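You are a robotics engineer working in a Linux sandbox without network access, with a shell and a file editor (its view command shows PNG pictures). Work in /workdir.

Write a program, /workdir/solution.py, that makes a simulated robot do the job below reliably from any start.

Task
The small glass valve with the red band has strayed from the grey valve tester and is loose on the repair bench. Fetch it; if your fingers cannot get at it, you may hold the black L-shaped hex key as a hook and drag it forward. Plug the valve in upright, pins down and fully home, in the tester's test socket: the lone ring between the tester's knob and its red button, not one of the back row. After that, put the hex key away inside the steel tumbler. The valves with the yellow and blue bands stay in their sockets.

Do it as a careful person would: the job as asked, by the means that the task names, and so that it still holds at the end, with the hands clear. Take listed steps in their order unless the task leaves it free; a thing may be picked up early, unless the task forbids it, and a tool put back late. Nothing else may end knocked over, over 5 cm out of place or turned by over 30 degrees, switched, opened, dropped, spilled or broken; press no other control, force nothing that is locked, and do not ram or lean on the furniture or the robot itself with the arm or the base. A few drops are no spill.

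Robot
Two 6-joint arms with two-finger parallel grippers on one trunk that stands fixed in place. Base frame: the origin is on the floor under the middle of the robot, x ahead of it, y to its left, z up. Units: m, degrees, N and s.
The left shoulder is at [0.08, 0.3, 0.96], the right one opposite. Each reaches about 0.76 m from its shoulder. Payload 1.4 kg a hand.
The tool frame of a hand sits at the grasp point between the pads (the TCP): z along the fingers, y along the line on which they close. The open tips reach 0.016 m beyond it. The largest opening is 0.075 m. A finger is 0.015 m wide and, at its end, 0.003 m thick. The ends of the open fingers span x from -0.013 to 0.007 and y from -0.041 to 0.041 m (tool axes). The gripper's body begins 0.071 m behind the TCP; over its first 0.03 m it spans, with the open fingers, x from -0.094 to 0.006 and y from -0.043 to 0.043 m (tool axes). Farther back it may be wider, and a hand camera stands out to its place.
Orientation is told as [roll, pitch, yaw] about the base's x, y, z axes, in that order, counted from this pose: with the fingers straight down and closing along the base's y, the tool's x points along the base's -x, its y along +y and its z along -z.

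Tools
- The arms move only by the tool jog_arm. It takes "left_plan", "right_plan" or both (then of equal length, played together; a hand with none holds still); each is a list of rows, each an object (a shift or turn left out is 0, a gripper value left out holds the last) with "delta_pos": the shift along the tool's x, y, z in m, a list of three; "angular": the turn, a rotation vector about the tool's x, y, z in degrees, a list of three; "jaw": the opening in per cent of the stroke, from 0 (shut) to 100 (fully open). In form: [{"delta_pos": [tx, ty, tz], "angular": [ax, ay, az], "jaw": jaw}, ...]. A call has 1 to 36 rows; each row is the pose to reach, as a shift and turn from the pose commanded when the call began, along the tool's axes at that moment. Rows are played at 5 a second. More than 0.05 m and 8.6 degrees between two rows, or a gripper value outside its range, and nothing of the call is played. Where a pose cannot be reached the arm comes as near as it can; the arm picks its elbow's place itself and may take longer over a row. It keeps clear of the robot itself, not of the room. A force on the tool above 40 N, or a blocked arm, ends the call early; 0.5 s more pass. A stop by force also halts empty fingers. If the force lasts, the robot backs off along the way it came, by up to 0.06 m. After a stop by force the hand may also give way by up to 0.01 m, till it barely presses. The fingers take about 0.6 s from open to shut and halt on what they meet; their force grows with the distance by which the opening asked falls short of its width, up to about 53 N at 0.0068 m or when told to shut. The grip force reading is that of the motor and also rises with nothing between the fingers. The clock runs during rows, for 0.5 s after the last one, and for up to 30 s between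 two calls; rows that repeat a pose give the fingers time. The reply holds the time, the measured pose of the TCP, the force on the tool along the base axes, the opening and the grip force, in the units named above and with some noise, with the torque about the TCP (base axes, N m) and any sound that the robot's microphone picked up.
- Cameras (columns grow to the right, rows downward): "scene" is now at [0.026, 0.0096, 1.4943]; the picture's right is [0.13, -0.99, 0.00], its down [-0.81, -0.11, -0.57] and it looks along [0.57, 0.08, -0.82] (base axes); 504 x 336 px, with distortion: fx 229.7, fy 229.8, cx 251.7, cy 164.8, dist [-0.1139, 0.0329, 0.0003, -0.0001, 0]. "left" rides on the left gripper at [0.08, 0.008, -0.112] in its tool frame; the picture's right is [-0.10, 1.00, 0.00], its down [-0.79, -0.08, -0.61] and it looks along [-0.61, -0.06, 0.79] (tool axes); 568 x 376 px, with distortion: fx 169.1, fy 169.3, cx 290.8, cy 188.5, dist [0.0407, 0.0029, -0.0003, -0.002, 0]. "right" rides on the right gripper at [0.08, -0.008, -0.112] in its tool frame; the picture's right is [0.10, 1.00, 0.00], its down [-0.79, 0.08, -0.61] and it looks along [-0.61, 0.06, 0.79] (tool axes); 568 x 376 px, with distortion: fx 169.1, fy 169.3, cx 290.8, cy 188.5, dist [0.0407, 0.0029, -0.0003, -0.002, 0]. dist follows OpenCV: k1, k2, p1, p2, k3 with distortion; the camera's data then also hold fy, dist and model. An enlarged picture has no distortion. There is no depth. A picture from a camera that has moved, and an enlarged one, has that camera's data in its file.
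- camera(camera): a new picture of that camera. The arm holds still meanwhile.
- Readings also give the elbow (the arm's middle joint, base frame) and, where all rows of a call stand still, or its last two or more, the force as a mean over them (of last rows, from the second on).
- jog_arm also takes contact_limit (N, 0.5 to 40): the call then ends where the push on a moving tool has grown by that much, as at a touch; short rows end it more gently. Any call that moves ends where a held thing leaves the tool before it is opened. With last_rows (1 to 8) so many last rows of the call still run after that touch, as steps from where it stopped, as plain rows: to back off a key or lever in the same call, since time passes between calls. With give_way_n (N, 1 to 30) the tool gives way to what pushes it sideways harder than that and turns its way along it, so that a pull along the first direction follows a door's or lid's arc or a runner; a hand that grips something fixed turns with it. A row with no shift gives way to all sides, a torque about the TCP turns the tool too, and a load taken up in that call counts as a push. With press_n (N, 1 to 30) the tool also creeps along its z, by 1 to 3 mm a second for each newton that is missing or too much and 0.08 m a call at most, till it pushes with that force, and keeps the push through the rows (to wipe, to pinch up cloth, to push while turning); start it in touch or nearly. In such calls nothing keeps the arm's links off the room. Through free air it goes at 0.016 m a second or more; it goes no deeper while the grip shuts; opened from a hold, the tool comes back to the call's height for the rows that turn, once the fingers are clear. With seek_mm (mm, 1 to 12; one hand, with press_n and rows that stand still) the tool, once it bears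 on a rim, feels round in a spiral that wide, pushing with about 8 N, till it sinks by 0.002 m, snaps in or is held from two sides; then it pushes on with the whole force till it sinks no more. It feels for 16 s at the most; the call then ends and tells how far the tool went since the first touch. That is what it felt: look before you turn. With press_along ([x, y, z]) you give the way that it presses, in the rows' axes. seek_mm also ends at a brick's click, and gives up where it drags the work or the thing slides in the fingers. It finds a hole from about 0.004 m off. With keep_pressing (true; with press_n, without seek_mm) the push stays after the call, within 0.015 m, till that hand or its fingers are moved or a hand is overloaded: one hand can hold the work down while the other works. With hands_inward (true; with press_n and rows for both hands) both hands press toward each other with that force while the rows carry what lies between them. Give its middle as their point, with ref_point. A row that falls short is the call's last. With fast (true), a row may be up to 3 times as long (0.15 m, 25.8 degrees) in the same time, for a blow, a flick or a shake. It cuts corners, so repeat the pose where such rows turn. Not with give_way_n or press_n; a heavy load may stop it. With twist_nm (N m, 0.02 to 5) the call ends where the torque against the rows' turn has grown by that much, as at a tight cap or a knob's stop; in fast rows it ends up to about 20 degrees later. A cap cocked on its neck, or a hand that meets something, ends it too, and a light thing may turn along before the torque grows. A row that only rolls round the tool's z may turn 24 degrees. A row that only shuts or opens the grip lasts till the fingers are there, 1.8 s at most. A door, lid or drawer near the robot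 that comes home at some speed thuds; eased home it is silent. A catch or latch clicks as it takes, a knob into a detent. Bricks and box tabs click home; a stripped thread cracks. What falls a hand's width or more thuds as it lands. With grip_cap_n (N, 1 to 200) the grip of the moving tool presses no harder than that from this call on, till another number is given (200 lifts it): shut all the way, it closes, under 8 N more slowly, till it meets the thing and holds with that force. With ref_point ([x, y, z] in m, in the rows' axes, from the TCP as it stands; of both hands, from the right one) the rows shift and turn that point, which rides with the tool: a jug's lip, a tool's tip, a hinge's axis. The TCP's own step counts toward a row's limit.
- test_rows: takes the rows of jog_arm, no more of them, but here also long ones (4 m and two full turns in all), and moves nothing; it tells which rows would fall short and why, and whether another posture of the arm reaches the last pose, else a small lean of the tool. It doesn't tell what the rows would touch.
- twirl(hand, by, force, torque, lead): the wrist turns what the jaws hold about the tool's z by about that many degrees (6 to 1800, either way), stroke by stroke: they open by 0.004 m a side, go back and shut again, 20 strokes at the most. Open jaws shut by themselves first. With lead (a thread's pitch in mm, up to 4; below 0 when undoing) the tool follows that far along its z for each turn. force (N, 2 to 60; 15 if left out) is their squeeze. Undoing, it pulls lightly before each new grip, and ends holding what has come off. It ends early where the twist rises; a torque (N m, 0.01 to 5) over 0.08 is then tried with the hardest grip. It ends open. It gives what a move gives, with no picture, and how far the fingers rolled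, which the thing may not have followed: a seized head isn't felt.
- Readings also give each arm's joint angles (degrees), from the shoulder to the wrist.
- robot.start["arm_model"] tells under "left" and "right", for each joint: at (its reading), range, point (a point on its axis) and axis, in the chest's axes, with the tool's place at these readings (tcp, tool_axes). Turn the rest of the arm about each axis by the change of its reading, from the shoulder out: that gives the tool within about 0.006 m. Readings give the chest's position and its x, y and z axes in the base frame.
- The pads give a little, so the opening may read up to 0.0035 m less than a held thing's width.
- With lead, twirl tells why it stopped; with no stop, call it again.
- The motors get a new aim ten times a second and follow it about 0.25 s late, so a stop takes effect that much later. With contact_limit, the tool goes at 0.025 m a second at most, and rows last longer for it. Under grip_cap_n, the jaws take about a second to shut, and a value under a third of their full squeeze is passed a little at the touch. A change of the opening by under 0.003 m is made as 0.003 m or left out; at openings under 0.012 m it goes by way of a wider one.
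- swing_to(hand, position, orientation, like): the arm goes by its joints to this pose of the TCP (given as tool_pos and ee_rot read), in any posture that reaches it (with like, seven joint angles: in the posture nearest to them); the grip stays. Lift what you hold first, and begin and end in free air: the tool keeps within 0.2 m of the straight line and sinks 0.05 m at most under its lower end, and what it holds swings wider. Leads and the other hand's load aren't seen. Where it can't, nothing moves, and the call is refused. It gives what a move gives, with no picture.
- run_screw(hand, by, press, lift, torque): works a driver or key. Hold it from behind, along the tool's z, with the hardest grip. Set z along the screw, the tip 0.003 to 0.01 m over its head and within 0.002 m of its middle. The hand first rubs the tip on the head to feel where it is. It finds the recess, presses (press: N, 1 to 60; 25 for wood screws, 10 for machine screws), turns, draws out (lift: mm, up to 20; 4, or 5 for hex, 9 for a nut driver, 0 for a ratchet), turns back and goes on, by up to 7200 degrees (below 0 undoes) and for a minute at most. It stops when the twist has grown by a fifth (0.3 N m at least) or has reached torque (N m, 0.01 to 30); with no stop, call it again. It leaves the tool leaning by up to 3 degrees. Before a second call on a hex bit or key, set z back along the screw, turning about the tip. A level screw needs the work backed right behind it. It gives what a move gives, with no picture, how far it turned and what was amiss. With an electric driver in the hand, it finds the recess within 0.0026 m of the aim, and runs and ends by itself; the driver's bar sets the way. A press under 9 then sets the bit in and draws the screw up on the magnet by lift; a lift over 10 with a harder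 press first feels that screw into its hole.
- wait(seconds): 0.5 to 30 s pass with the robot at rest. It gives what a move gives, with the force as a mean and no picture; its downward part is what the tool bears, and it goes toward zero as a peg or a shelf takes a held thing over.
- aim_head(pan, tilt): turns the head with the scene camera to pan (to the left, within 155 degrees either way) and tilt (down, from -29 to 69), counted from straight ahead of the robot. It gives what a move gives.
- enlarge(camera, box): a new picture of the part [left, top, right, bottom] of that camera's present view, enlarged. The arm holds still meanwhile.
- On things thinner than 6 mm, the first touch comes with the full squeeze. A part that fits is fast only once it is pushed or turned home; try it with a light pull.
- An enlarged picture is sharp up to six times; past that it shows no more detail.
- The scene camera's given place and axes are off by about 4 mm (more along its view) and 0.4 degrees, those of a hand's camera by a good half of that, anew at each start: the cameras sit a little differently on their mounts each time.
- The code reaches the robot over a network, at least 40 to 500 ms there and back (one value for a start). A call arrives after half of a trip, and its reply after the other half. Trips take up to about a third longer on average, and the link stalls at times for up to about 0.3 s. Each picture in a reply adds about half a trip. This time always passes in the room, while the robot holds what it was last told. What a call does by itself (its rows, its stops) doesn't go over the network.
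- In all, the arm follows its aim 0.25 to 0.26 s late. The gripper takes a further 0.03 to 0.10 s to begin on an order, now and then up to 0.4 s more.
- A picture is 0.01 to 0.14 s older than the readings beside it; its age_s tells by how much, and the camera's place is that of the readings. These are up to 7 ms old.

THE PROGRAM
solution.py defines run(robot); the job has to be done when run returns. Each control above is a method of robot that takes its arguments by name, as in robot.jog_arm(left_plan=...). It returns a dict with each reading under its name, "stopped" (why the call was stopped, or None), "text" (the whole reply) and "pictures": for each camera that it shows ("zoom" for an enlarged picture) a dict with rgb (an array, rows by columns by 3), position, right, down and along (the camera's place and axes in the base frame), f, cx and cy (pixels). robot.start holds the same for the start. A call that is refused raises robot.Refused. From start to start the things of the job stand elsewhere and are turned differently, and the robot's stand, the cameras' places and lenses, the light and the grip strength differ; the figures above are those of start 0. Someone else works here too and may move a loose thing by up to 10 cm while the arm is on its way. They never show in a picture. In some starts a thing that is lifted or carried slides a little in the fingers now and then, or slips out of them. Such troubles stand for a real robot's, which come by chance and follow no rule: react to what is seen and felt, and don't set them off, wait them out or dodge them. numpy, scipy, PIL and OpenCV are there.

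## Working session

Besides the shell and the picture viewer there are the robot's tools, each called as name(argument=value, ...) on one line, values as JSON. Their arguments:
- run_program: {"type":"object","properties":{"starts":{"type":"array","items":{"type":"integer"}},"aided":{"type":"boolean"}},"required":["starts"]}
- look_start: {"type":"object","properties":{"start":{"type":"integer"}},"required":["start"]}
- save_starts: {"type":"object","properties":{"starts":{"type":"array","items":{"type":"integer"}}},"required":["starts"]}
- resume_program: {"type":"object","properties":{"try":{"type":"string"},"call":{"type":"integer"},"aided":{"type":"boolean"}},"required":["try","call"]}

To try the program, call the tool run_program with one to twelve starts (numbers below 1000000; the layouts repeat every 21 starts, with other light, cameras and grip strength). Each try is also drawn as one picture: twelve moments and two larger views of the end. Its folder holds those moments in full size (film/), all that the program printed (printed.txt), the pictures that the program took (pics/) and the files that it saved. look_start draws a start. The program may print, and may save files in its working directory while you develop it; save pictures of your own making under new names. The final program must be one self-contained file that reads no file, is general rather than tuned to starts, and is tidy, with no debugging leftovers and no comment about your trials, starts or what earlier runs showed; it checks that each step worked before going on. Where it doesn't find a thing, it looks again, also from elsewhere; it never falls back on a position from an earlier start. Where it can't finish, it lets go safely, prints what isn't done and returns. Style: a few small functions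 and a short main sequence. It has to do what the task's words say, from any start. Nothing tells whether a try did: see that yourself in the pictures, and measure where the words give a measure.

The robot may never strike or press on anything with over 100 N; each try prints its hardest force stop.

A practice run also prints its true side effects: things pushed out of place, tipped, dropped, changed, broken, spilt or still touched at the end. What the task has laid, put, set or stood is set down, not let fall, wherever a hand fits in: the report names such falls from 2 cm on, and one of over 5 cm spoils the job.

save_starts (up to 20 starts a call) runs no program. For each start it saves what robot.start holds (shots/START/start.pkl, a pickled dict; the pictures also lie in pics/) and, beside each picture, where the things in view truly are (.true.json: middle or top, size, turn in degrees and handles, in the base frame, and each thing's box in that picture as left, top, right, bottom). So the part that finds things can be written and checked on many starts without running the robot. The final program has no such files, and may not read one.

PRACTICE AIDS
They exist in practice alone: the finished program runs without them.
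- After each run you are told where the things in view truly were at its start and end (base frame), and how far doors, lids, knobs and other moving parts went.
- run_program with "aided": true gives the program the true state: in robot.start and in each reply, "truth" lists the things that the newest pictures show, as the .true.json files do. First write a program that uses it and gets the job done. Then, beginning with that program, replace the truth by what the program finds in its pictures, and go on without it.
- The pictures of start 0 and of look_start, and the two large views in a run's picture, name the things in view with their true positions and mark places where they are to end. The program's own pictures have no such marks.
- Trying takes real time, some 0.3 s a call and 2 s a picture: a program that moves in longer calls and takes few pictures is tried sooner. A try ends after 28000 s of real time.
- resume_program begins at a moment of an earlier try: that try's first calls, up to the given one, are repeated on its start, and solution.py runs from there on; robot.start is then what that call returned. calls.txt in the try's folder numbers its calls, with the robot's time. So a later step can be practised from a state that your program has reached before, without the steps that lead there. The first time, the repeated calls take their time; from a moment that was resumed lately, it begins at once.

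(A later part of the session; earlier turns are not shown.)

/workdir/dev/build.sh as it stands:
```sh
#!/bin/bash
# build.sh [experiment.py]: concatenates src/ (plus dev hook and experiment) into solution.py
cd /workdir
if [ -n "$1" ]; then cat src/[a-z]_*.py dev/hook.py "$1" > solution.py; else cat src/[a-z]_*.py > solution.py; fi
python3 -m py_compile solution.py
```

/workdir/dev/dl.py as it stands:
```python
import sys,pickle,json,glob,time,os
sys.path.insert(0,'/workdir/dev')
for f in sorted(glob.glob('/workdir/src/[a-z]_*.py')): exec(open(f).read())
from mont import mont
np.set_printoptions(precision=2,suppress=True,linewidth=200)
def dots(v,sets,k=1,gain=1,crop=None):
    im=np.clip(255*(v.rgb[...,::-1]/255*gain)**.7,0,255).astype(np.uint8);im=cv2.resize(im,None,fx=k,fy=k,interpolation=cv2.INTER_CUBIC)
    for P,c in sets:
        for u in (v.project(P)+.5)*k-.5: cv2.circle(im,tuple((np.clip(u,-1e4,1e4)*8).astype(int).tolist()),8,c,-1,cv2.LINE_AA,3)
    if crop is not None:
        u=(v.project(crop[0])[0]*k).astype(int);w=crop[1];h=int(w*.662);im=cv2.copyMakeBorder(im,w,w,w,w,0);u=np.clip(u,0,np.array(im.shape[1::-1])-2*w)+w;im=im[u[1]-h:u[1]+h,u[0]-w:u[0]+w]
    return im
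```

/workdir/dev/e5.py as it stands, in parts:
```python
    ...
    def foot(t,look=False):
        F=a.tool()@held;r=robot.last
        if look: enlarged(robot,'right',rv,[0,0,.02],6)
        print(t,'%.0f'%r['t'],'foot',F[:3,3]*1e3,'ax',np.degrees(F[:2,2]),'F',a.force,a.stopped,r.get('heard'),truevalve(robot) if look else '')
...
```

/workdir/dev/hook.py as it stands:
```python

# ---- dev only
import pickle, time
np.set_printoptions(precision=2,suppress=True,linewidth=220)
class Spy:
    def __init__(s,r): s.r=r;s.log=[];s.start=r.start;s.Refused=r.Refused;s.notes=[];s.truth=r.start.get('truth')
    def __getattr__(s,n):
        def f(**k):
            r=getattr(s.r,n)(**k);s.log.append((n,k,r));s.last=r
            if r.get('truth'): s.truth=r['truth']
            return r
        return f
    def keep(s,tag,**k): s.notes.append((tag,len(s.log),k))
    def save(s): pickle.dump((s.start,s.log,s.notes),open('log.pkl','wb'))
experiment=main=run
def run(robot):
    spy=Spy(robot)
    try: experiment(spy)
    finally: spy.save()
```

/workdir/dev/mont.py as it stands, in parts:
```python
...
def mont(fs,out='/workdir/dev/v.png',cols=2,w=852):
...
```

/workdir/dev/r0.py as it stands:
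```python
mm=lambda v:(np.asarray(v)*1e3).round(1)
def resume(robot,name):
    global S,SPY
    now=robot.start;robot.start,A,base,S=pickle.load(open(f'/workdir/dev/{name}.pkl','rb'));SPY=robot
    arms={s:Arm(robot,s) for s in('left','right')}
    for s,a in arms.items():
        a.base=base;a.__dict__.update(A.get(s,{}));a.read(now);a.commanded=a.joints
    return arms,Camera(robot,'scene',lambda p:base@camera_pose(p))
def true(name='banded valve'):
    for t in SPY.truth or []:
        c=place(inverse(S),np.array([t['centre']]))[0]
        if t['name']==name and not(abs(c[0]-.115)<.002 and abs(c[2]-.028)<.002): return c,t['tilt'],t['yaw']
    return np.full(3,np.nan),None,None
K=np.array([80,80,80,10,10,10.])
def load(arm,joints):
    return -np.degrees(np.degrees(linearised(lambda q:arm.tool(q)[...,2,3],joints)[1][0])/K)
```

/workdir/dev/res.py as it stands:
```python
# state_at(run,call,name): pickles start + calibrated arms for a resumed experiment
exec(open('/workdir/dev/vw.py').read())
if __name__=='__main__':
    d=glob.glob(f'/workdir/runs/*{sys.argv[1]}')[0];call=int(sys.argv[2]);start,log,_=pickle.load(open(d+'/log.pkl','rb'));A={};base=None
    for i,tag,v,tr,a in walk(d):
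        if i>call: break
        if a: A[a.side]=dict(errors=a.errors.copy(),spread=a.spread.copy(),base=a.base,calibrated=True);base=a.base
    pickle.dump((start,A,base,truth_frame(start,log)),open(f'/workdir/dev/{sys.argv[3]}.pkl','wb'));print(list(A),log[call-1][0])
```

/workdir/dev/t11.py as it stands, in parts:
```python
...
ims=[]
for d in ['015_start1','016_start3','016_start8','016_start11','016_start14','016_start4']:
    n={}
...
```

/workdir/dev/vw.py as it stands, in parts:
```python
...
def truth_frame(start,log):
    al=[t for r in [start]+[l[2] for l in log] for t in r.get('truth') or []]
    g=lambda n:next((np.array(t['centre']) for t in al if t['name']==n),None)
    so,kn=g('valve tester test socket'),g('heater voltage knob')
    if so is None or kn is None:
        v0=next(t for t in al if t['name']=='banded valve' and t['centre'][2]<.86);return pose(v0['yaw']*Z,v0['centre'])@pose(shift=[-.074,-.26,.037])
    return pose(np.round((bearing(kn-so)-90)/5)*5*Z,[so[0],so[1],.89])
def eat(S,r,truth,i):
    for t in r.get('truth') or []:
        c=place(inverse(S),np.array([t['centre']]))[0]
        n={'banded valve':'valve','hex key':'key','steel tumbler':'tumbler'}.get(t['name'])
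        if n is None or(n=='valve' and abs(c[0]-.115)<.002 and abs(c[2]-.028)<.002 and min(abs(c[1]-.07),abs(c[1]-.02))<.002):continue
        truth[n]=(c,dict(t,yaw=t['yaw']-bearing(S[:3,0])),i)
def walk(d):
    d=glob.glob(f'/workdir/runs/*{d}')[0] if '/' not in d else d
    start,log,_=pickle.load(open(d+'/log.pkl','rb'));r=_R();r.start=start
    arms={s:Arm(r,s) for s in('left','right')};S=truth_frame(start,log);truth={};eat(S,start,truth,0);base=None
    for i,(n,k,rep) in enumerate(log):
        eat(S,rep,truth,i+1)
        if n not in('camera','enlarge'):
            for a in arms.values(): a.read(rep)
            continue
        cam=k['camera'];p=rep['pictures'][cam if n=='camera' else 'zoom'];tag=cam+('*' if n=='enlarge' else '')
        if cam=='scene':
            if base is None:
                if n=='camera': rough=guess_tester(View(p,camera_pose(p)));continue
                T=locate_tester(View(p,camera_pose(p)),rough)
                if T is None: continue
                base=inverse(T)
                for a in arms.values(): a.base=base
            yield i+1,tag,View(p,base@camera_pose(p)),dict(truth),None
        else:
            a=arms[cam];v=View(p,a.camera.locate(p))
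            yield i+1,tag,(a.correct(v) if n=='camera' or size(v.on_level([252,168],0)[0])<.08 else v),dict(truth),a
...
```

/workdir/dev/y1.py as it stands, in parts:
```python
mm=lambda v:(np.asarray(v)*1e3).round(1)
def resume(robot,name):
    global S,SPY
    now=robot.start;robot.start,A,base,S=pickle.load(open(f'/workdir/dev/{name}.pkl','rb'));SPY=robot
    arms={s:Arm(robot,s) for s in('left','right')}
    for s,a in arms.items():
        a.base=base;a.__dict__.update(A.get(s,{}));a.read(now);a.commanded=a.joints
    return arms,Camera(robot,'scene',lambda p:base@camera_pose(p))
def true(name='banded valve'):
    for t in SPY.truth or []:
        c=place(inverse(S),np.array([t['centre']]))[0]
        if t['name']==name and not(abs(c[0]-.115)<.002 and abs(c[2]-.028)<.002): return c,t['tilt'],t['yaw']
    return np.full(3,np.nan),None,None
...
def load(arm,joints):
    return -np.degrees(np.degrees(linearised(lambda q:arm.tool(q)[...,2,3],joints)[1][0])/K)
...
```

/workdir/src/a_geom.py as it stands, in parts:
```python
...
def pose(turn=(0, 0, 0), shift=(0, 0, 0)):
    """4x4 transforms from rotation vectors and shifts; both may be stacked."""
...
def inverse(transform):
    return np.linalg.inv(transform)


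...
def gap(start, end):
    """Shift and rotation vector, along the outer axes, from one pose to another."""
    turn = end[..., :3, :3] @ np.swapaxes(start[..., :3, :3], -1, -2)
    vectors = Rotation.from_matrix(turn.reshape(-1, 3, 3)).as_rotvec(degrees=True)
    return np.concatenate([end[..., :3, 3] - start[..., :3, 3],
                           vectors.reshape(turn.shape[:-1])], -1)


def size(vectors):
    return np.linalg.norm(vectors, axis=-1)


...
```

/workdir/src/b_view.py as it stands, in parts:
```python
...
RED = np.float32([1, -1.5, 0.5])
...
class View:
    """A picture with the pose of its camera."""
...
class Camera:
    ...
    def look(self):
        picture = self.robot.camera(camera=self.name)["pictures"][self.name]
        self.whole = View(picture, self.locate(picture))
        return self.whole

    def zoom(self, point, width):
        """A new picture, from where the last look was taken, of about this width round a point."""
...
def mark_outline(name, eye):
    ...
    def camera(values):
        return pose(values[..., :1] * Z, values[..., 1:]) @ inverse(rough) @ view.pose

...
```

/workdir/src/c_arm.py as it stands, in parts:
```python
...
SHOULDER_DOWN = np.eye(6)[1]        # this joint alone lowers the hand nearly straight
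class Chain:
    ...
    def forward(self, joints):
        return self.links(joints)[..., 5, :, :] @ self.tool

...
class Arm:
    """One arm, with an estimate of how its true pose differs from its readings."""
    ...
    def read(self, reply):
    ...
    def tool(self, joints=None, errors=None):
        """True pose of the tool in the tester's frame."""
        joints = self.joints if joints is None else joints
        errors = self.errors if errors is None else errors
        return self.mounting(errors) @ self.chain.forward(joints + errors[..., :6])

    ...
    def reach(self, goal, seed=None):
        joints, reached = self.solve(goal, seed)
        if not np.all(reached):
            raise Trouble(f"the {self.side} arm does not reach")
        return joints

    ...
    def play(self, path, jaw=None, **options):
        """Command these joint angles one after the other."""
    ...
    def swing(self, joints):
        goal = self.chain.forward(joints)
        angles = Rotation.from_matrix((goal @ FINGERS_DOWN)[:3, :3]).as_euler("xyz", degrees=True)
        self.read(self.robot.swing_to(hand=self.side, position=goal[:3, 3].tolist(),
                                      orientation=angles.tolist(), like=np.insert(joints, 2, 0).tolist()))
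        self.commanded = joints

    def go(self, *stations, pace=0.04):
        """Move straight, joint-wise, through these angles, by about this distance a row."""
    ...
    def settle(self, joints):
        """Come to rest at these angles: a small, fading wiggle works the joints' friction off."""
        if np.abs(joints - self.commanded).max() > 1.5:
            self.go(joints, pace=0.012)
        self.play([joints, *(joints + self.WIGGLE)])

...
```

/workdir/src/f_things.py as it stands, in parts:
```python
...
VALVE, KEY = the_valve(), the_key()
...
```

View /workdir/dev/v.png

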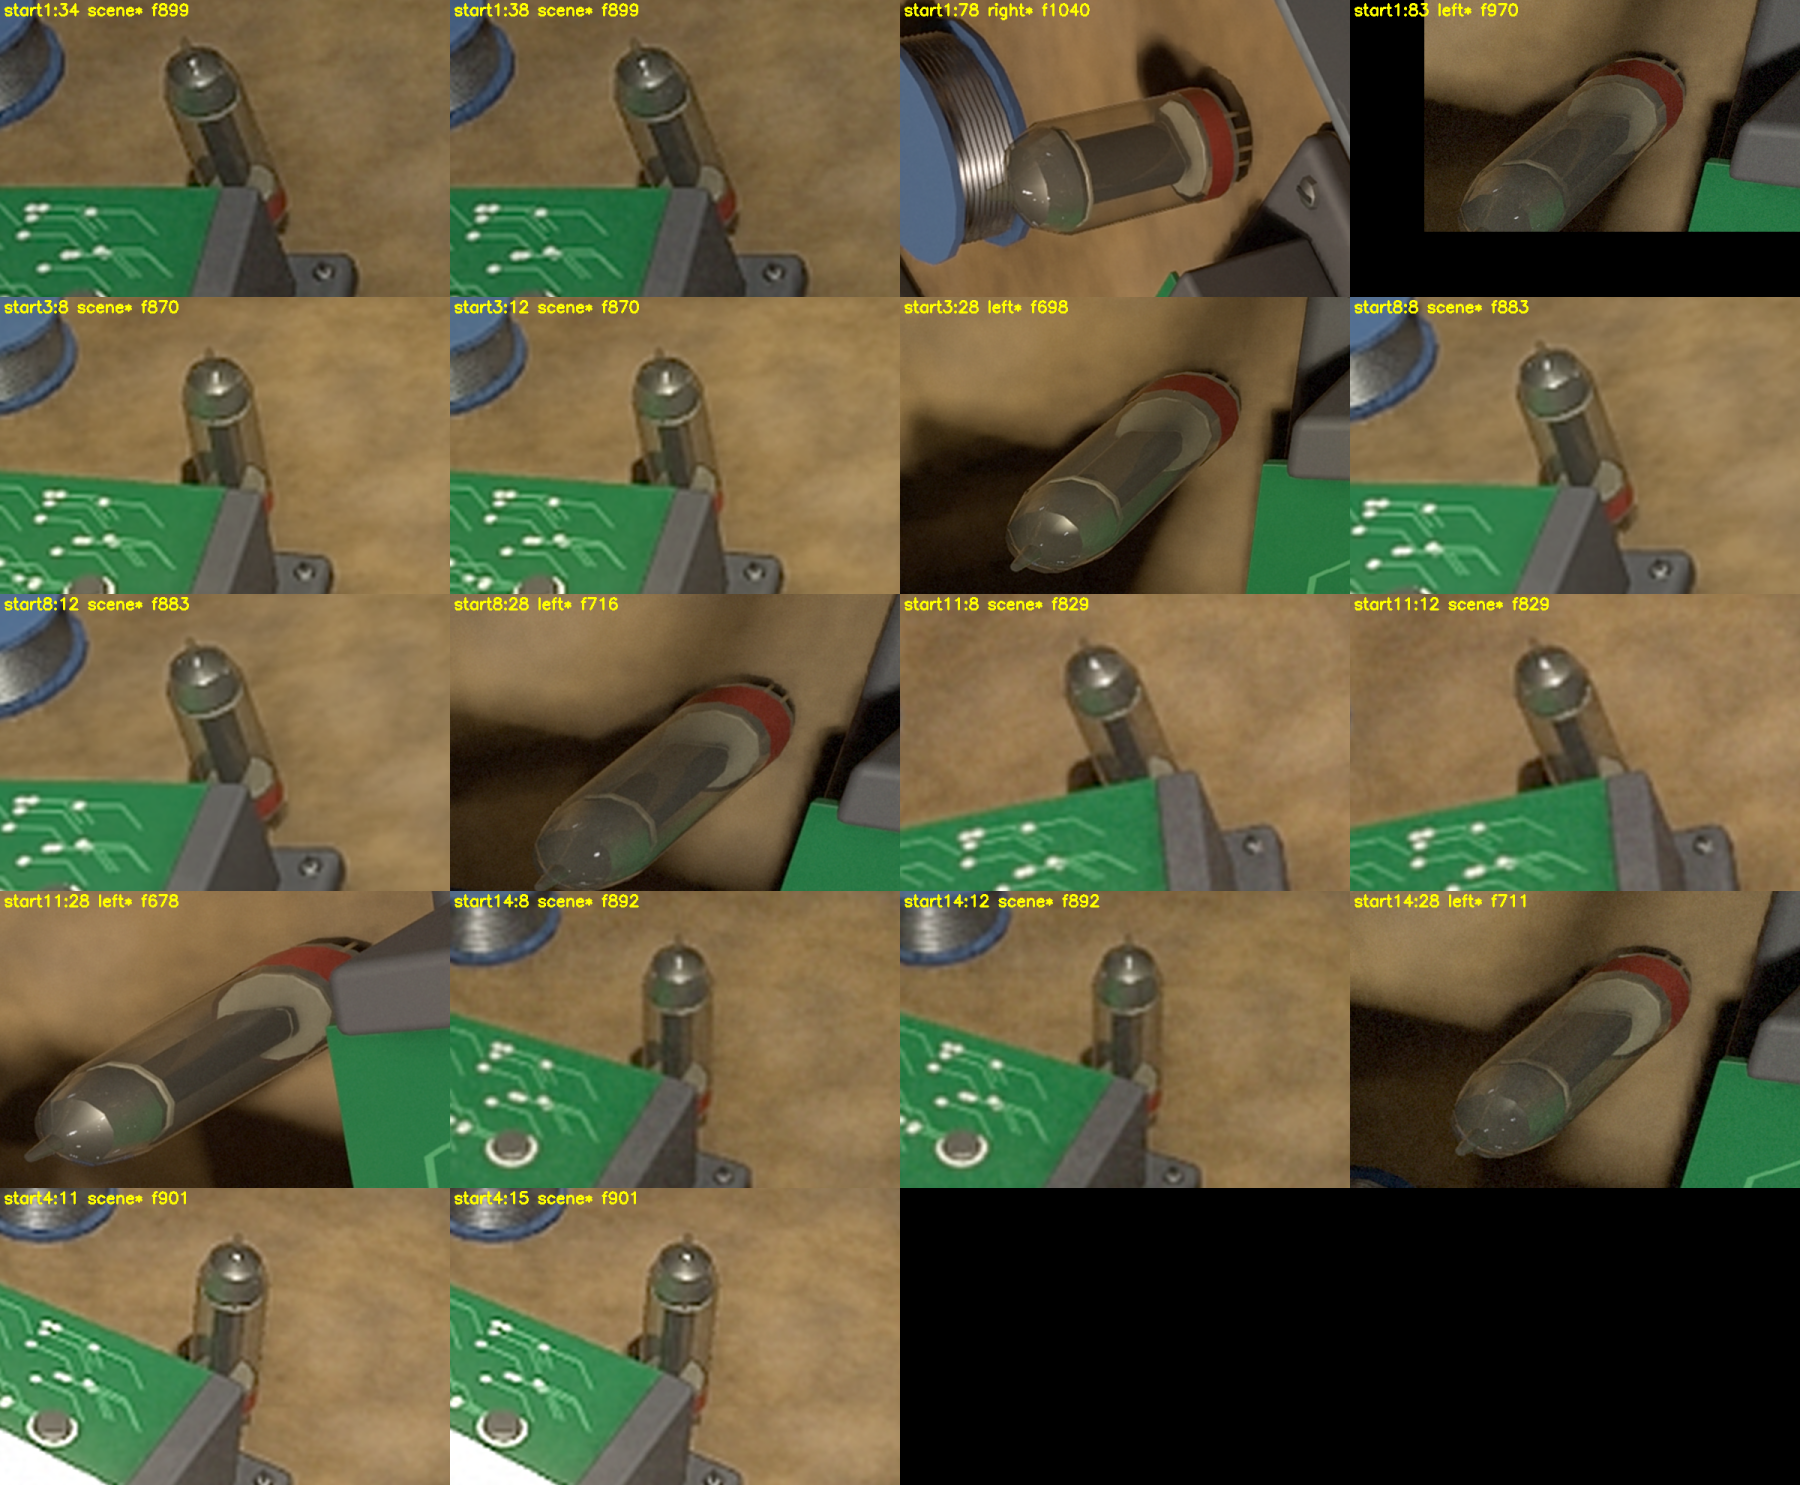

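```bash
cd /workdir
cat dev/r0.py > dev/y1.py; cat >> dev/y1.py <<'EOF'
def experiment(robot):
    arms,scene=resume(robot,'s14');arm=arms['left'];arm.swing(arm.joints);arm.thing=VALVE
    arm.look();c,tilt,_=true();arm.hold=inverse(pose(shift=c-.033*Z))@arm.tool();print('start',mm(c),tilt)
    def show(tag):
        v=arm.tool()@inverse(arm.hold);c,t,_=true();r=robot.last
        print(tag,'foot',mm(v[:3,3]),'tilt',np.degrees(v[:2,2]).round(1),'true',mm(c-.033*Z),t,'F',r.get('left_ft_force'),r.get('left_wrist_torque'),(r['stopped'] or '')[:60],r.get('heard') or '')
    def at(x,y,z): return arm.reach(pose(shift=[x,y,z])@arm.hold,arm.joints)
    def raw(path,**o):
        steps = gap(np.eye(4), inverse(arm.chain.forward(arm.commanded)) @ arm.chain.forward(np.array(path)))
        arm.read(robot.jog_arm(left_plan=[{"delta_pos": s[:3].tolist(), "angular": s[3:].tolist()} for s in steps],**o))
    for F,ff in((24,16),(24,8),(24,0),(30,22)):
        arm.settle(at(0,0,.008));show(f'== {F} {ff} hover');arm.look();arm.camera.zoom(.02*Z,.12);scene.look();scene.zoom(.02*Z,.1)
        q=arm.commanded;u=load(arm,q);arm.play([q+u,q+2*u,q+3*u,q+4*u,q+4*u]);show('touch');arm.sounds=''
        down = inverse(arm.tool())[:3, :3] @ -Z
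        cmd=arm.chain.forward(arm.commanded);down=inverse(arm.tool(arm.commanded))[:3,:3]@-Z
        raw([q+f*u for f in np.r_[np.linspace(4,max(4,ff),7)[1:],[max(4,ff)]*12]],press_n=F,press_along=down.tolist());show('pressed')
        arm.swing(arm.joints);show('eased');arm.look();arm.camera.zoom(.02*Z,.12);scene.look();scene.zoom(.02*Z,.1)
        q=arm.commanded
        for f in(6,10,12,13,14,15):
            if 'snap' not in arm.sounds or 'pop' in arm.sounds: break
            try: arm.play([q-(f-2)*u,q-f*u]);show(f'pull{f}')
            except Trouble as e: print(e);return
        arm.go(at(0,0,.02))
EOF
dev/build.sh dev/y1.py
```

```text
(no output)
```

resume_program(try="016_start14", call=43, aided=true)

```text
start 14: the program ran to its end; ended at 112 s after 18 calls; force stops 0; side effects: valve red is still touched; picture: runs/019_start14/film.png
truly, at the start (base frame, m): banded valve middle [0.7, 0.32, 0.853], turned 0.0 degrees; valve tester test socket middle [0.626, 0.06, 0.892], turned -90.0 degrees; hex key middle [0.559, 0.404, 0.822], turned 84.0 degrees; steel tumbler middle [0.53, -0.083, 0.864], turned -124.0 degrees; heater voltage knob middle [0.626, 0.155, 0.899], turned to 0.0 degrees (shut 0.0, open 120.0); valve tester power switch middle [0.626, -0.14, 0.896], turned to -7.0 degrees (shut -7.0, open 7.0); shorts test button middle [0.621, -0.085, 0.894], slid to -0.0 (shut 0.0, open 0.003); pickup bobbin middle [0.716, -0.34, 0.895], turned to 0.0 degrees (shut 0.0, open 360.0); crimping lever middle [0.599, -0.55, 1.007], turned to -50.0 degrees (shut -50.0, open 3.0); emission test button middle [0.621, -0.03, 0.894], slid to -0.0 (shut 0.0, open 0.003); small parts drawer middle [0.636, 0.5, 0.716], slid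 to 0.0 (shut 0.0, open 0.3); banded valve middle [0.741, 0.13, 0.918], turned -90.0 degrees; waxing sponge middle [0.536, -0.67, 0.836]; banded valve middle [0.741, 0.08, 0.918], turned -90.0 degrees; string drawer middle [0.636, 0.0, 0.716], slid to 0.0 (shut 0.0, open 0.3); soldering iron middle [0.781, 0.53, 0.863], turned -90.0 degrees
truly, at the end (base frame, m): banded valve middle [0.625, 0.06, 0.919], turned -29.0 degrees; valve tester test socket middle [0.626, 0.06, 0.892], turned -90.0 degrees; steel tumbler middle [0.53, -0.083, 0.864], turned -124.0 degrees; emission test button middle [0.621, -0.03, 0.894], slid to -0.0 (shut 0.0, open 0.003); heater voltage knob middle [0.626, 0.155, 0.899], turned to 0.0 degrees (shut 0.0, open 120.0); banded valve middle [0.741, 0.08, 0.918], turned -90.0 degrees; emission meter needle middle [0.724, -0.027, 0.894], turned to -0.0 degrees (shut 0.0, open 80.0); banded valve middle [0.741, 0.13, 0.918], turned -90.0 degrees; shorts test button middle [0.621, -0.085, 0.894], slid to -0.0 (shut 0.0, open 0.003); valve tester power switch middle [0.626, -0.14, 0.896], turned to -7.0 degrees (shut -7.0, open 7.0); string drawer middle [0.636, 0.0, 0.716], slid to 0.0 (shut 0.0, open 0.3); current limit knob middle [0.897, 0.04, 0.948], turned to 135.0 degrees (shut 0.0, open 270.0); supply voltage knob middle [0.897, 0.11, 0.944], turned to 0.0 degrees (shut 0.0, open 210.0); crimping lever middle [0.599, -0.55, 1.007], turned to -50.0 degrees (shut -50.0, open 3.0); supply power switch middle [0.9, 0.185, 0.952], turned to -7.0 degrees (shut -7.0, open 7.0); pickup winder crank middle [0.548, -0.37, 0.895], turned to 0.0 degrees (shut 0.0, open 360.0)
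truly, parts that move: heater voltage knob turns from 0 (shut) to 120 (open) degrees: 0 at the start, 0 to 0 on the way, 0 at the end; valve tester power switch turns from -7 (shut) to 7 (open) degrees: -7 at the start, -7 to -7 on the way, -7 at the end; shorts test button slides from 0 (shut) to 3 (open) mm: -0 at the start, -0 to -0 on the way, -0 at the end; pickup bobbin turns from 0 (shut) to 360 (open) degrees: 0 at the start, 0 to 0 on the way, 0 at the end; crimping lever turns from -50 (shut) to 3 (open) degrees: -50 at the start, -50 to -50 on the way, -50 at the end; emission test button slides from 0 (shut) to 3 (open) mm: -0 at the start, -0 to -0 on the way, -0 at the end; small parts drawer slides from 0 (shut) to 300 (open) mm: 0 at the start, 0 to 0 on the way, 0 at the end; string drawer slides from 0 (shut) to 300 (open) mm: 0 at the start, 0 to 0 on the way, 0 at the end
start [-2. -1. 42.] 1
== 24 16 hover foot [-1.4  0.1  4.2] tilt [ 0.5 -0.1] true [-1.  0.  4.] 1 F [-0.9, 1.0, -1.1] [-0.02, -0.02, 0.01]  
touch foot [-3.9  2.1  2.2] tilt [ 1.1 -0.3] true [-3.  1.  3.] 1 F [3.4, -1.1, 6.0] [0.15, 0.03, 0.01]  
pressed foot [-0.4 -0.2 -6.3] tilt [-1.7  0.5] true [-1.  0. -5.] 1 F [-3.5, 0.7, 2.5] [0.16, 0.14, 0.03] stopped in row 18 (left hand): the arm was blocked; the comm snap
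eased foot [-0.  -0.1 -5.5] tilt [-1.8  0.5] true [-1.  0. -5.] 1 F [-3.7, 1.5, -0.4] [0.0, -0.04, -0.03]  
pull6 foot [ 1.  -0.1 -2.3] tilt [-2.1  0.6] true [-1.  0. -5.] 1 F [0.4, 0.5, -4.2] [-0.04, -0.09, 0.04]  
pull10 foot [ 1.8 -0.1 -1.1] tilt [-2.3  0.7] true [-1.  0. -5.] 1 F [-7.8, 2.8, -10.6] [-0.04, -0.06, 0.05]  
the left arm stopped: stopped in row 2 (left hand): the arm was blocked; the commanded pose is now the measured one
```

```bash
cd /workdir && python3 - <<'EOF'
s=open('dev/y1.py').read()
a=s.index("    for F,ff in")
s=s[:a]+'''    for F,ff,x in((24,0,0),(24,8,0),(24,12,.001),(24,0,-.001),(24,8,.002)):
        q=at(x,0,.002);arm.settle(q-1.2*SHOULDER_DOWN);show(f'== {F} {ff} {x} hover');arm.look();arm.camera.zoom(.02*Z,.12);scene.look();scene.zoom(.02*Z,.1)
        arm.go(q+1.5*SHOULDER_DOWN,pace=.006);show('touch');arm.sounds='';q=arm.commanded;u=load(arm,q)
        down=inverse(arm.tool(arm.commanded))[:3,:3]@-Z
        raw([q+f*u for f in np.r_[np.linspace(0,ff,7)[1:],[ff]*9]],press_n=F,press_along=down.tolist());show('pressed')
        arm.swing(arm.joints);show('eased');arm.look();arm.camera.zoom(.02*Z,.12);scene.look();scene.zoom(.02*Z,.1)
        for k in range(3):
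            if 'snap' not in arm.sounds or 'pop' in arm.sounds: break
            q=arm.commanded;raw([q-f*u for f in (2,4,6,8,8,8,8,8)],press_n=20,press_along=(-down).tolist());show('pull');arm.swing(arm.joints)
        arm.go(at(0,0,.02))
'''
open('dev/y1.py','w').write(s)
EOF
dev/build.sh dev/y1.py
```

```text
(no output)
```

resume_program(try="016_start14", call=43, aided=true)

```text
start 14: the program ran to its end; ended at 184 s after 71 calls; force stops 0; side effects: valve red is still touched; picture: runs/020_start14/film.png
truly, at the start (base frame, m): banded valve middle [0.7, 0.32, 0.853], turned 0.0 degrees; valve tester test socket middle [0.626, 0.06, 0.892], turned -90.0 degrees; hex key middle [0.559, 0.404, 0.822], turned 84.0 degrees; steel tumbler middle [0.53, -0.083, 0.864], turned -124.0 degrees; heater voltage knob middle [0.626, 0.155, 0.899], turned to 0.0 degrees (shut 0.0, open 120.0); valve tester power switch middle [0.626, -0.14, 0.896], turned to -7.0 degrees (shut -7.0, open 7.0); shorts test button middle [0.621, -0.085, 0.894], slid to -0.0 (shut 0.0, open 0.003); pickup bobbin middle [0.716, -0.34, 0.895], turned to 0.0 degrees (shut 0.0, open 360.0); crimping lever middle [0.599, -0.55, 1.007], turned to -50.0 degrees (shut -50.0, open 3.0); emission test button middle [0.621, -0.03, 0.894], slid to -0.0 (shut 0.0, open 0.003); small parts drawer middle [0.636, 0.5, 0.716], slid to 0.0 (shut 0.0, open 0.3); banded valve middle [0.741, 0.13, 0.918], turned -90.0 degrees; waxing sponge middle [0.536, -0.67, 0.836]; banded valve middle [0.741, 0.08, 0.918], turned -90.0 degrees; string drawer middle [0.636, 0.0, 0.716], slid to 0.0 (shut 0.0, open 0.3); soldering iron middle [0.781, 0.53, 0.863], turned -90.0 degrees
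truly, at the end (base frame, m): banded valve middle [0.622, 0.059, 0.956], turned -72.0 degrees; valve tester test socket middle [0.626, 0.06, 0.892], turned -90.0 degrees; steel tumbler middle [0.53, -0.083, 0.864], turned -124.0 degrees; emission test button middle [0.621, -0.03, 0.894], slid to -0.0 (shut 0.0, open 0.003); heater voltage knob middle [0.626, 0.155, 0.899], turned to 0.0 degrees (shut 0.0, open 120.0); banded valve middle [0.741, 0.08, 0.918], turned -90.0 degrees; banded valve middle [0.741, 0.13, 0.918], turned -90.0 degrees; emission meter needle middle [0.724, -0.027, 0.894], turned to -0.0 degrees (shut 0.0, open 80.0); shorts test button middle [0.621, -0.085, 0.894], slid to -0.0 (shut 0.0, open 0.003); valve tester power switch middle [0.626, -0.14, 0.896], turned to -7.0 degrees (shut -7.0, open 7.0); string drawer middle [0.636, 0.0, 0.716], slid to 0.0 (shut 0.0, open 0.3); supply voltage knob middle [0.897, 0.11, 0.944], turned to 0.0 degrees (shut 0.0, open 210.0); crimping lever middle [0.599, -0.55, 1.007], turned to -50.0 degrees (shut -50.0, open 3.0); supply power switch middle [0.9, 0.185, 0.952], turned to -7.0 degrees (shut -7.0, open 7.0); pickup winder crank middle [0.548, -0.37, 0.895], turned to 0.0 degrees (shut 0.0, open 360.0); dummy load switch middle [0.9, -0.135, 0.952], turned to -7.0 degrees (shut -7.0, open 7.0)
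truly, parts that move: heater voltage knob turns from 0 (shut) to 120 (open) degrees: 0 at the start, 0 to 0 on the way, 0 at the end; valve tester power switch turns from -7 (shut) to 7 (open) degrees: -7 at the start, -7 to -7 on the way, -7 at the end; shorts test button slides from 0 (shut) to 3 (open) mm: -0 at the start, -0 to -0 on the way, -0 at the end; pickup bobbin turns from 0 (shut) to 360 (open) degrees: 0 at the start, 0 to 0 on the way, 0 at the end; crimping lever turns from -50 (shut) to 3 (open) degrees: -50 at the start, -50 to -50 on the way, -50 at the end; emission test button slides from 0 (shut) to 3 (open) mm: -0 at the start, -0 to -0 on the way, -0 at the end; small parts drawer slides from 0 (shut) to 300 (open) mm: 0 at the start, 0 to 0 on the way, 0 at the end; string drawer slides from 0 (shut) to 300 (open) mm: 0 at the start, 0 to 0 on the way, 0 at the end
start [-2. -1. 42.] 1
== 24 0 0 hover foot [-0.6 -0.3 10. ] tilt [-0.7  0.4] true [-1.  0. 10.] 1 F [-1.9, 1.3, -1.4] [-0.02, -0.02, 0.02]  
touch foot [0.2 0.  2.5] tilt [0.  0.1] true [0. 0. 3.] 0 F [-0.9, 1.3, 3.6] [0.09, 0.11, -0.02]  
pressed foot [16.4 -6.8 -8.8] tilt [-5.5  1.3] true [13. -4. -3.] 25 F [-6.1, 3.5, 14.8] [0.27, 0.42, -0.02]  
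eased foot [17.3 -6.  -4.9] tilt [-5.8  1.4] true [13. -4. -3.] 25 F [1.0, -0.6, 1.2] [0.07, 0.05, -0.04]  
== 24 8 0 hover foot [-0.7 -0.5 10.9] tilt [-0.6  0.4] true [-2.  0. 12.] 30 F [7.4, -2.2, 0.8] [0.01, 0.08, -0.04]  
touch foot [ 1.3 -0.7 -1.1] tilt [-0.   0.1] true [ 0. -1.  1.] 31 F [-11.2, 4.1, -2.2] [0.0, -0.06, -0.02]  
pressed foot [ 25.9 -10.5 -16.7] tilt [-7.4  2.5] true [19. -7. -9.] 65 F [-0.4, 0.4, 0.2] [-0.03, -0.08, 0.02] stopped in row 15 (left hand): the arm was blocked (hand on  
eased foot [ 24.4  -9.1 -17.5] tilt [-6.8  2.2] true [ 17.  -6. -10.] 66 F [-9.2, 3.7, -0.6] [-0.01, -0.03, 0.04]  
== 24 12 0.001 hover foot [ 0.7 -0.4  8.4] tilt [-0.5  0.2] true [-2. -1. 16.] 72 F [-0.7, -0.3, -1.1] [-0.01, -0.03, -0.01]  
touch foot [-1.6 -0.9 -7.6] tilt [ 1.  -0.3] true [-3. -1.  1.] 74 F [-3.2, 1.5, -0.4] [0.0, -0.02, 0.02]  
pressed foot [ -6.2  -2.  -22.6] tilt [0.  0.1] true [-6.  0. -7.] 72 F [-7.0, 3.3, 23.1] [-0.06, 0.01, -0.04]  
eased foot [ -3.6  -2.6 -15.6] tilt [-0.8  0.5] true [-5.  0. -7.] 72 F [-4.5, 1.1, -1.6] [0.01, -0.04, -0.02]  
== 24 0 -0.001 hover foot [-1.5 -0.  12.8] tilt [-0.8  0.3] true [-4.  1. 20.] 72 F [-4.8, 1.4, -0.7] [-0.01, -0.02, 0.0]  
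touch foot [-2.3  0.3 -7.4] tilt [ 0.9 -0.4] true [-4.  0.  1.] 74 F [1.3, 0.2, 1.2] [0.02, 0.01, -0.04]  
pressed foot [  0.8  -3.3 -19.7] tilt [-1.8  0.5] true [-3. -1. -7.] 71 F [-11.6, 5.5, 18.1] [0.07, 0.17, 0.02]  
eased foot [  0.7  -2.3 -15.3] tilt [-1.9  0.5] true [-3. -1. -7.] 71 F [4.8, -2.3, 2.5] [0.07, 0.02, 0.04]  
== 24 8 0.002 hover foot [ 1.6 -0.6 12.5] tilt [-0.7  0.4] true [-2.  0. 20.] 72 F [-2.5, 1.2, -1.3] [0.02, -0.04, 0.0]  
touch foot [-0.3 -0.2 -7.7] tilt [ 1.  -0.4] true [-2.  0.  1.] 74 F [-5.8, 2.0, -0.9] [0.0, -0.01, -0.03]  
pressed foot [ -3.3  -1.1 -21.3] tilt [-0.5 -0.2] true [-5.  1. -7.] 72 F [-8.0, 3.7, 21.6] [0.17, 0.03, 0.05]  
eased foot [ -0.4  -2.5 -15.4] tilt [-1.4  0.2] true [-3.  0. -7.] 72 F [0.5, -0.5, 0.6] [0.02, -0.08, 0.09]
```

```bash
cd /workdir && python3 - <<'EOF'
s=open('dev/y1.py').read()
a=s.index("    for F,ff,x in")
s=s[:a]+'''    def push(q,top,end=4):
        u=load(arm,q);fs=np.r_[np.linspace(end,top,9)[1:],[top]*4,np.linspace(top,end,7)[1:],end]
        raw(q+np.outer(fs,u));arm.commanded=q+end*u
    for x in(0,.001,-.001,0):
        q=at(x,0,.002);arm.settle(q-1.2*SHOULDER_DOWN);show(f'== {x} hover');arm.look();arm.camera.zoom(.02*Z,.12);scene.look();scene.zoom(.02*Z,.1)
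        arm.go(q+1.5*SHOULDER_DOWN,pace=.006);show('touch');arm.sounds=''
        for F in(12,18,24,30):
            push(at(x,0,-.005),F);show(f'push{F}')
            if arm.stopped: return
            if 'snap' in arm.sounds and F>20: break
        arm.swing(arm.joints);show('eased');arm.look();arm.camera.zoom(.02*Z,.12);scene.look();scene.zoom(.02*Z,.1)
        for F in(12,15,18,21):
            if 'snap' not in arm.sounds or 'pop' in arm.sounds: break
            q=arm.commanded;u=load(arm,q);raw(q-np.outer(np.r_[np.linspace(0,F,7)[1:],np.linspace(F,0,5)],u));show('pull')
        arm.go(at(0,0,.02))
'''
open('dev/y1.py','w').write(s)
EOF
dev/build.sh dev/y1.py
```

```text
(no output)
```

resume_program(try="016_start14", call=43, aided=true)

```text
start 14: the program ran to its end; ended at 233 s after 74 calls; force stops 0; side effects: valve red is still touched; picture: runs/021_start14/film.png
truly, at the start (base frame, m): banded valve middle [0.7, 0.32, 0.853], turned 0.0 degrees; valve tester test socket middle [0.626, 0.06, 0.892], turned -90.0 degrees; hex key middle [0.559, 0.404, 0.822], turned 84.0 degrees; steel tumbler middle [0.53, -0.083, 0.864], turned -124.0 degrees; heater voltage knob middle [0.626, 0.155, 0.899], turned to 0.0 degrees (shut 0.0, open 120.0); valve tester power switch middle [0.626, -0.14, 0.896], turned to -7.0 degrees (shut -7.0, open 7.0); shorts test button middle [0.621, -0.085, 0.894], slid to -0.0 (shut 0.0, open 0.003); pickup bobbin middle [0.716, -0.34, 0.895], turned to 0.0 degrees (shut 0.0, open 360.0); crimping lever middle [0.599, -0.55, 1.007], turned to -50.0 degrees (shut -50.0, open 3.0); emission test button middle [0.621, -0.03, 0.894], slid to -0.0 (shut 0.0, open 0.003); small parts drawer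 middle [0.636, 0.5, 0.716], slid to 0.0 (shut 0.0, open 0.3); banded valve middle [0.741, 0.13, 0.918], turned -90.0 degrees; waxing sponge middle [0.536, -0.67, 0.836]; banded valve middle [0.741, 0.08, 0.918], turned -90.0 degrees; string drawer middle [0.636, 0.0, 0.716], slid to 0.0 (shut 0.0, open 0.3); soldering iron middle [0.781, 0.53, 0.863], turned -90.0 degrees
truly, at the end (base frame, m): banded valve middle [0.624, 0.061, 0.944], turned -29.0 degrees; valve tester test socket middle [0.626, 0.06, 0.892], turned -90.0 degrees; steel tumbler middle [0.53, -0.083, 0.864], turned -124.0 degrees; heater voltage knob middle [0.626, 0.155, 0.899], turned to 0.0 degrees (shut 0.0, open 120.0); emission test button middle [0.621, -0.03, 0.894], slid to -0.0 (shut 0.0, open 0.003); banded valve middle [0.741, 0.08, 0.918], turned -90.0 degrees; banded valve middle [0.741, 0.13, 0.918], turned -90.0 degrees; emission meter needle middle [0.724, -0.027, 0.894], turned to -0.0 degrees (shut 0.0, open 80.0); shorts test button middle [0.621, -0.085, 0.894], slid to -0.0 (shut 0.0, open 0.003); valve tester power switch middle [0.626, -0.14, 0.896], turned to -7.0 degrees (shut -7.0, open 7.0); string drawer middle [0.636, 0.0, 0.716], slid to 0.0 (shut 0.0, open 0.3); supply voltage knob middle [0.897, 0.11, 0.944], turned to 0.0 degrees (shut 0.0, open 210.0); crimping lever middle [0.599, -0.55, 1.007], turned to -50.0 degrees (shut -50.0, open 3.0); supply power switch middle [0.9, 0.185, 0.952], turned to -7.0 degrees (shut -7.0, open 7.0); pickup winder crank middle [0.548, -0.37, 0.895], turned to 0.0 degrees (shut 0.0, open 360.0); dummy load switch middle [0.9, -0.135, 0.952], turned to -7.0 degrees (shut -7.0, open 7.0)
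truly, parts that move: heater voltage knob turns from 0 (shut) to 120 (open) degrees: 0 at the start, 0 to 0 on the way, 0 at the end; valve tester power switch turns from -7 (shut) to 7 (open) degrees: -7 at the start, -7 to -7 on the way, -7 at the end; shorts test button slides from 0 (shut) to 3 (open) mm: -0 at the start, -0 to -0 on the way, -0 at the end; pickup bobbin turns from 0 (shut) to 360 (open) degrees: 0 at the start, 0 to 0 on the way, 0 at the end; crimping lever turns from -50 (shut) to 3 (open) degrees: -50 at the start, -50 to -50 on the way, -50 at the end; emission test button slides from 0 (shut) to 3 (open) mm: -0 at the start, -0 to -0 on the way, -0 at the end; small parts drawer slides from 0 (shut) to 300 (open) mm: 0 at the start, 0 to 0 on the way, 0 at the end; string drawer slides from 0 (shut) to 300 (open) mm: 0 at the start, 0 to 0 on the way, 0 at the end
0, -0.04, 0.0]  
push12 foot [-0.5  0.7 -2.1] tilt [ 0.1 -0. ] true [-1.  0. -1.] 1 F [-0.5, -0.7, 5.6] [0.03, -0.02, 0.01]  
push18 foot [ 0.1  0.3 -6.4] tilt [ 0.2 -0.2] true [ 0.  0. -5.] 0 F [-3.3, 2.2, 1.9] [0.02, -0.07, 0.01]  snap
push24 foot [ 0.   0.3 -6.4] tilt [ 0.2 -0.3] true [ 0.  0. -5.] 0 F [-5.8, 1.9, 2.0] [0.02, -0.11, 0.0]  
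eased foot [ 0.9  0.5 -4.8] tilt [-0.1 -0.1] true [ 0.  0. -5.] 0 F [-0.6, -0.5, 2.4] [0.05, -0.02, 0.02]  
pull foot [-0.3 -1.1 -4.8] tilt [-0.  -0.2] true [ 0.  0. -5.] 0 F [-4.0, 1.9, 0.0] [-0.05, -0.02, -0.06]  
pull foot [ 0.2  0.3 -1.5] tilt [-0.1 -0.2] true [ 0.  0. -2.] 0 F [-11.3, 4.0, -2.6] [-0.02, -0.14, 0.01]  
pull foot [ 2.9 -0.   3.2] tilt [-1.3  0.1] true [2. 0. 4.] 1 F [-6.7, 2.1, -0.7] [-0.05, -0.1, 0.0]  pop
== -0.001 hover foot [-0.6 -0.7 12.3] tilt [-0.8  0.5] true [-1.  0. 12.] 1 F [-0.2, 0.5, -0.6] [-0.01, 0.03, 0.01]  
touch foot [0.1 0.4 2.3] tilt [-0.3  0.1] true [0. 0. 3.] 1 F [-1.7, 0.0, 1.6] [0.04, 0.11, -0.01]  
push12 foot [-0.7 -0.4 -2. ] tilt [-0.3  0.1] true [0. 0. 0.] 1 F [-6.8, 2.9, 2.8] [0.02, -0.06, 0.05]  
push18 foot [-0.3  0.5 -6.6] tilt [-0.1 -0. ] true [ 0.  0. -5.] 0 F [-0.6, 0.2, 2.6] [0.07, -0.05, 0.01]  snap
push24 foot [-0.5  0.1 -6.7] tilt [-0.1 -0.2] true [ 0.  0. -5.] 0 F [-4.9, 2.4, 1.4] [0.03, -0.12, -0.03]  
eased foot [ 1.   1.  -5.2] tilt [-0.4 -0.1] true [ 0.  0. -5.] 0 F [-0.5, -0.1, 1.3] [0.0, -0.01, 0.08]  
pull foot [ 0.5 -0.7 -5.1] tilt [-0.4 -0.1] true [ 0.  0. -5.] 0 F [2.6, -1.7, 2.7] [0.04, 0.0, 0.0]  
pull foot [ 0.8 -0.8  2.2] tilt [-0.8 -0.1] true [0. 0. 2.] 0 F [7.4, -1.9, 4.2] [0.04, 0.07, 0.03]  pop
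== 0 hover foot [-0.6 -1.3 12. ] tilt [-0.7  0.4] true [-1.  0. 12.] 1 F [-6.7, 3.0, -2.2] [0.01, -0.05, -0.05]  
touch foot [0.8 0.2 2.4] tilt [-0.4  0. ] true [0. 0. 4.] 0 F [-1.6, 0.8, 2.3] [-0.01, 0.0, -0.03]  
push12 foot [-0.2  0.  -2.5] tilt [-0.3  0.1] true [ 0.  0. -1.] 0 F [-6.4, 2.3, 3.1] [0.0, -0.05, 0.0]  
push18 foot [-0.2  0.2 -7.2] tilt [ 0.  -0.1] true [ 0.  0. -5.] 0 F [-11.3, 3.6, 1.2] [-0.05, -0.18, -0.03]  snap
push24 foot [-0.2  0.3 -7. ] tilt [-0.  -0.2] true [ 0.  0. -5.] 0 F [-6.2, 2.5, 2.1] [0.03, -0.13, 0.03]  
eased foot [ 0.6  0.5 -5.6] tilt [-0.2 -0. ] true [ 0.  0. -5.] 0 F [-10.9, 4.5, -2.4] [0.01, -0.13, 0.06]  
pull foot [ 0.6 -0.1 -4.3] tilt [-0.5 -0. ] true [ 0.  0. -5.] 0 F [10.3, -3.9, 2.9] [0.02, 0.12, -0.05]  
pull foot [3.2 0.6 2.1] tilt [-1.1  0.2] true [ 2. -1.  2.] 1 F [5.3, -2.7, 2.0] [0.02, 0.01, 0.1]  pop
```

```bash
cd /workdir
python3 - <<'EOF'
s=open('/workdir/dev/vw.py').read()
s=s.replace("def walk(d):","def walk(d,state=None):")
s=s.replace("""    arms={s:Arm(r,s) for s in('left','right')};S=truth_frame(start,log);truth={};eat(S,start,truth,0);base=None
""","""    if state: r.start,A,base,S=pickle.load(open(f'/workdir/dev/{state}.pkl','rb'))
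    else: S=truth_frame(start,log);base=None
    arms={s:Arm(r,s) for s in('left','right')};truth={};eat(S,start,truth,0)
    if state:
        for s,a in arms.items(): a.base=base;a.__dict__.update(A.get(s,{}))
""")
open('/workdir/dev/vw.py','w').write(s)
EOF
cat > dev/t12.py <<'EOF'
exec(open('/workdir/dev/vw.py').read())
P=[]
for d,st in [('016_start3',None),('016_start8',None),('016_start11',None),('016_start14',None),('018_start14','s14'),('019_start14','s14'),('020_start14','s14'),('021_start14','s14')]:
    last=None
    for i,tag,v,tr,a in walk(d,st):
        c=tr['valve'][0]
        if size(c[:2])>.02: continue
        if tag in('left*','right*'): last=(i,v,a.tool(),a.marks_seen)
        if tag=='scene*' and last and last[0]==i-2: P.append((d,i,last[1].picture,last[1].pose,v.picture,v.pose,last[2],c,tr['valve'][1]['tilt'],last[3]))
print(len(P),[p[-1] for p in P]);pickle.dump(P,open('/workdir/dev/pairs.pkl','wb'))
ims=[]
for p in [P[0],P[2],P[4],P[-1]]:
    for v in (View(*p[2:4]),View(*p[4:6])):
        k=200/(.02*v.lens[0,0]/size(v.eye));c=p[7]-.02*Z
        ims.append(dots(v,[(mark_outline('socket',v.eye)[0],(0,255,0))],k=k,crop=(c[None],300)))
        r=np.log(cv2.GaussianBlur(v.rgb,(0,0),1.2)+5)@RED;v.rgb=np.repeat(np.clip(r[...,None]*200+40,0,255),3,-1)
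        ims.append(dots(v,[],k=k,crop=(c[None],300)))
mont(ims,cols=4,w=450)
EOF
python3 dev/t12.py
```

```text
40 [['button', 'socket'], ['button'], ['meter', 'socket'], ['meter', 'socket'], ['meter', 'socket'], ['socket', 'spare'], ['socket', 'spare'], ['socket', 'spare'], ['socket', 'spare'], ['socket', 'spare'], ['meter'], ['meter', 'socket'], ['meter', 'button'], ['meter', 'button'], ['meter', 'socket'], ['meter', 'socket'], [], ['meter', 'socket'], ['meter', 'socket'], ['meter', 'button'], [], [], ['meter'], ['meter', 'button', 'knob'], ['meter', 'socket'], ['button', 'knob'], [], ['button', 'knob'], ['meter', 'socket'], ['button', 'knob'], ['meter'], ['button', 'knob'], ['meter'], [], ['meter'], [], ['meter', 'socket'], ['meter'], ['meter', 'socket'], ['meter']]
```

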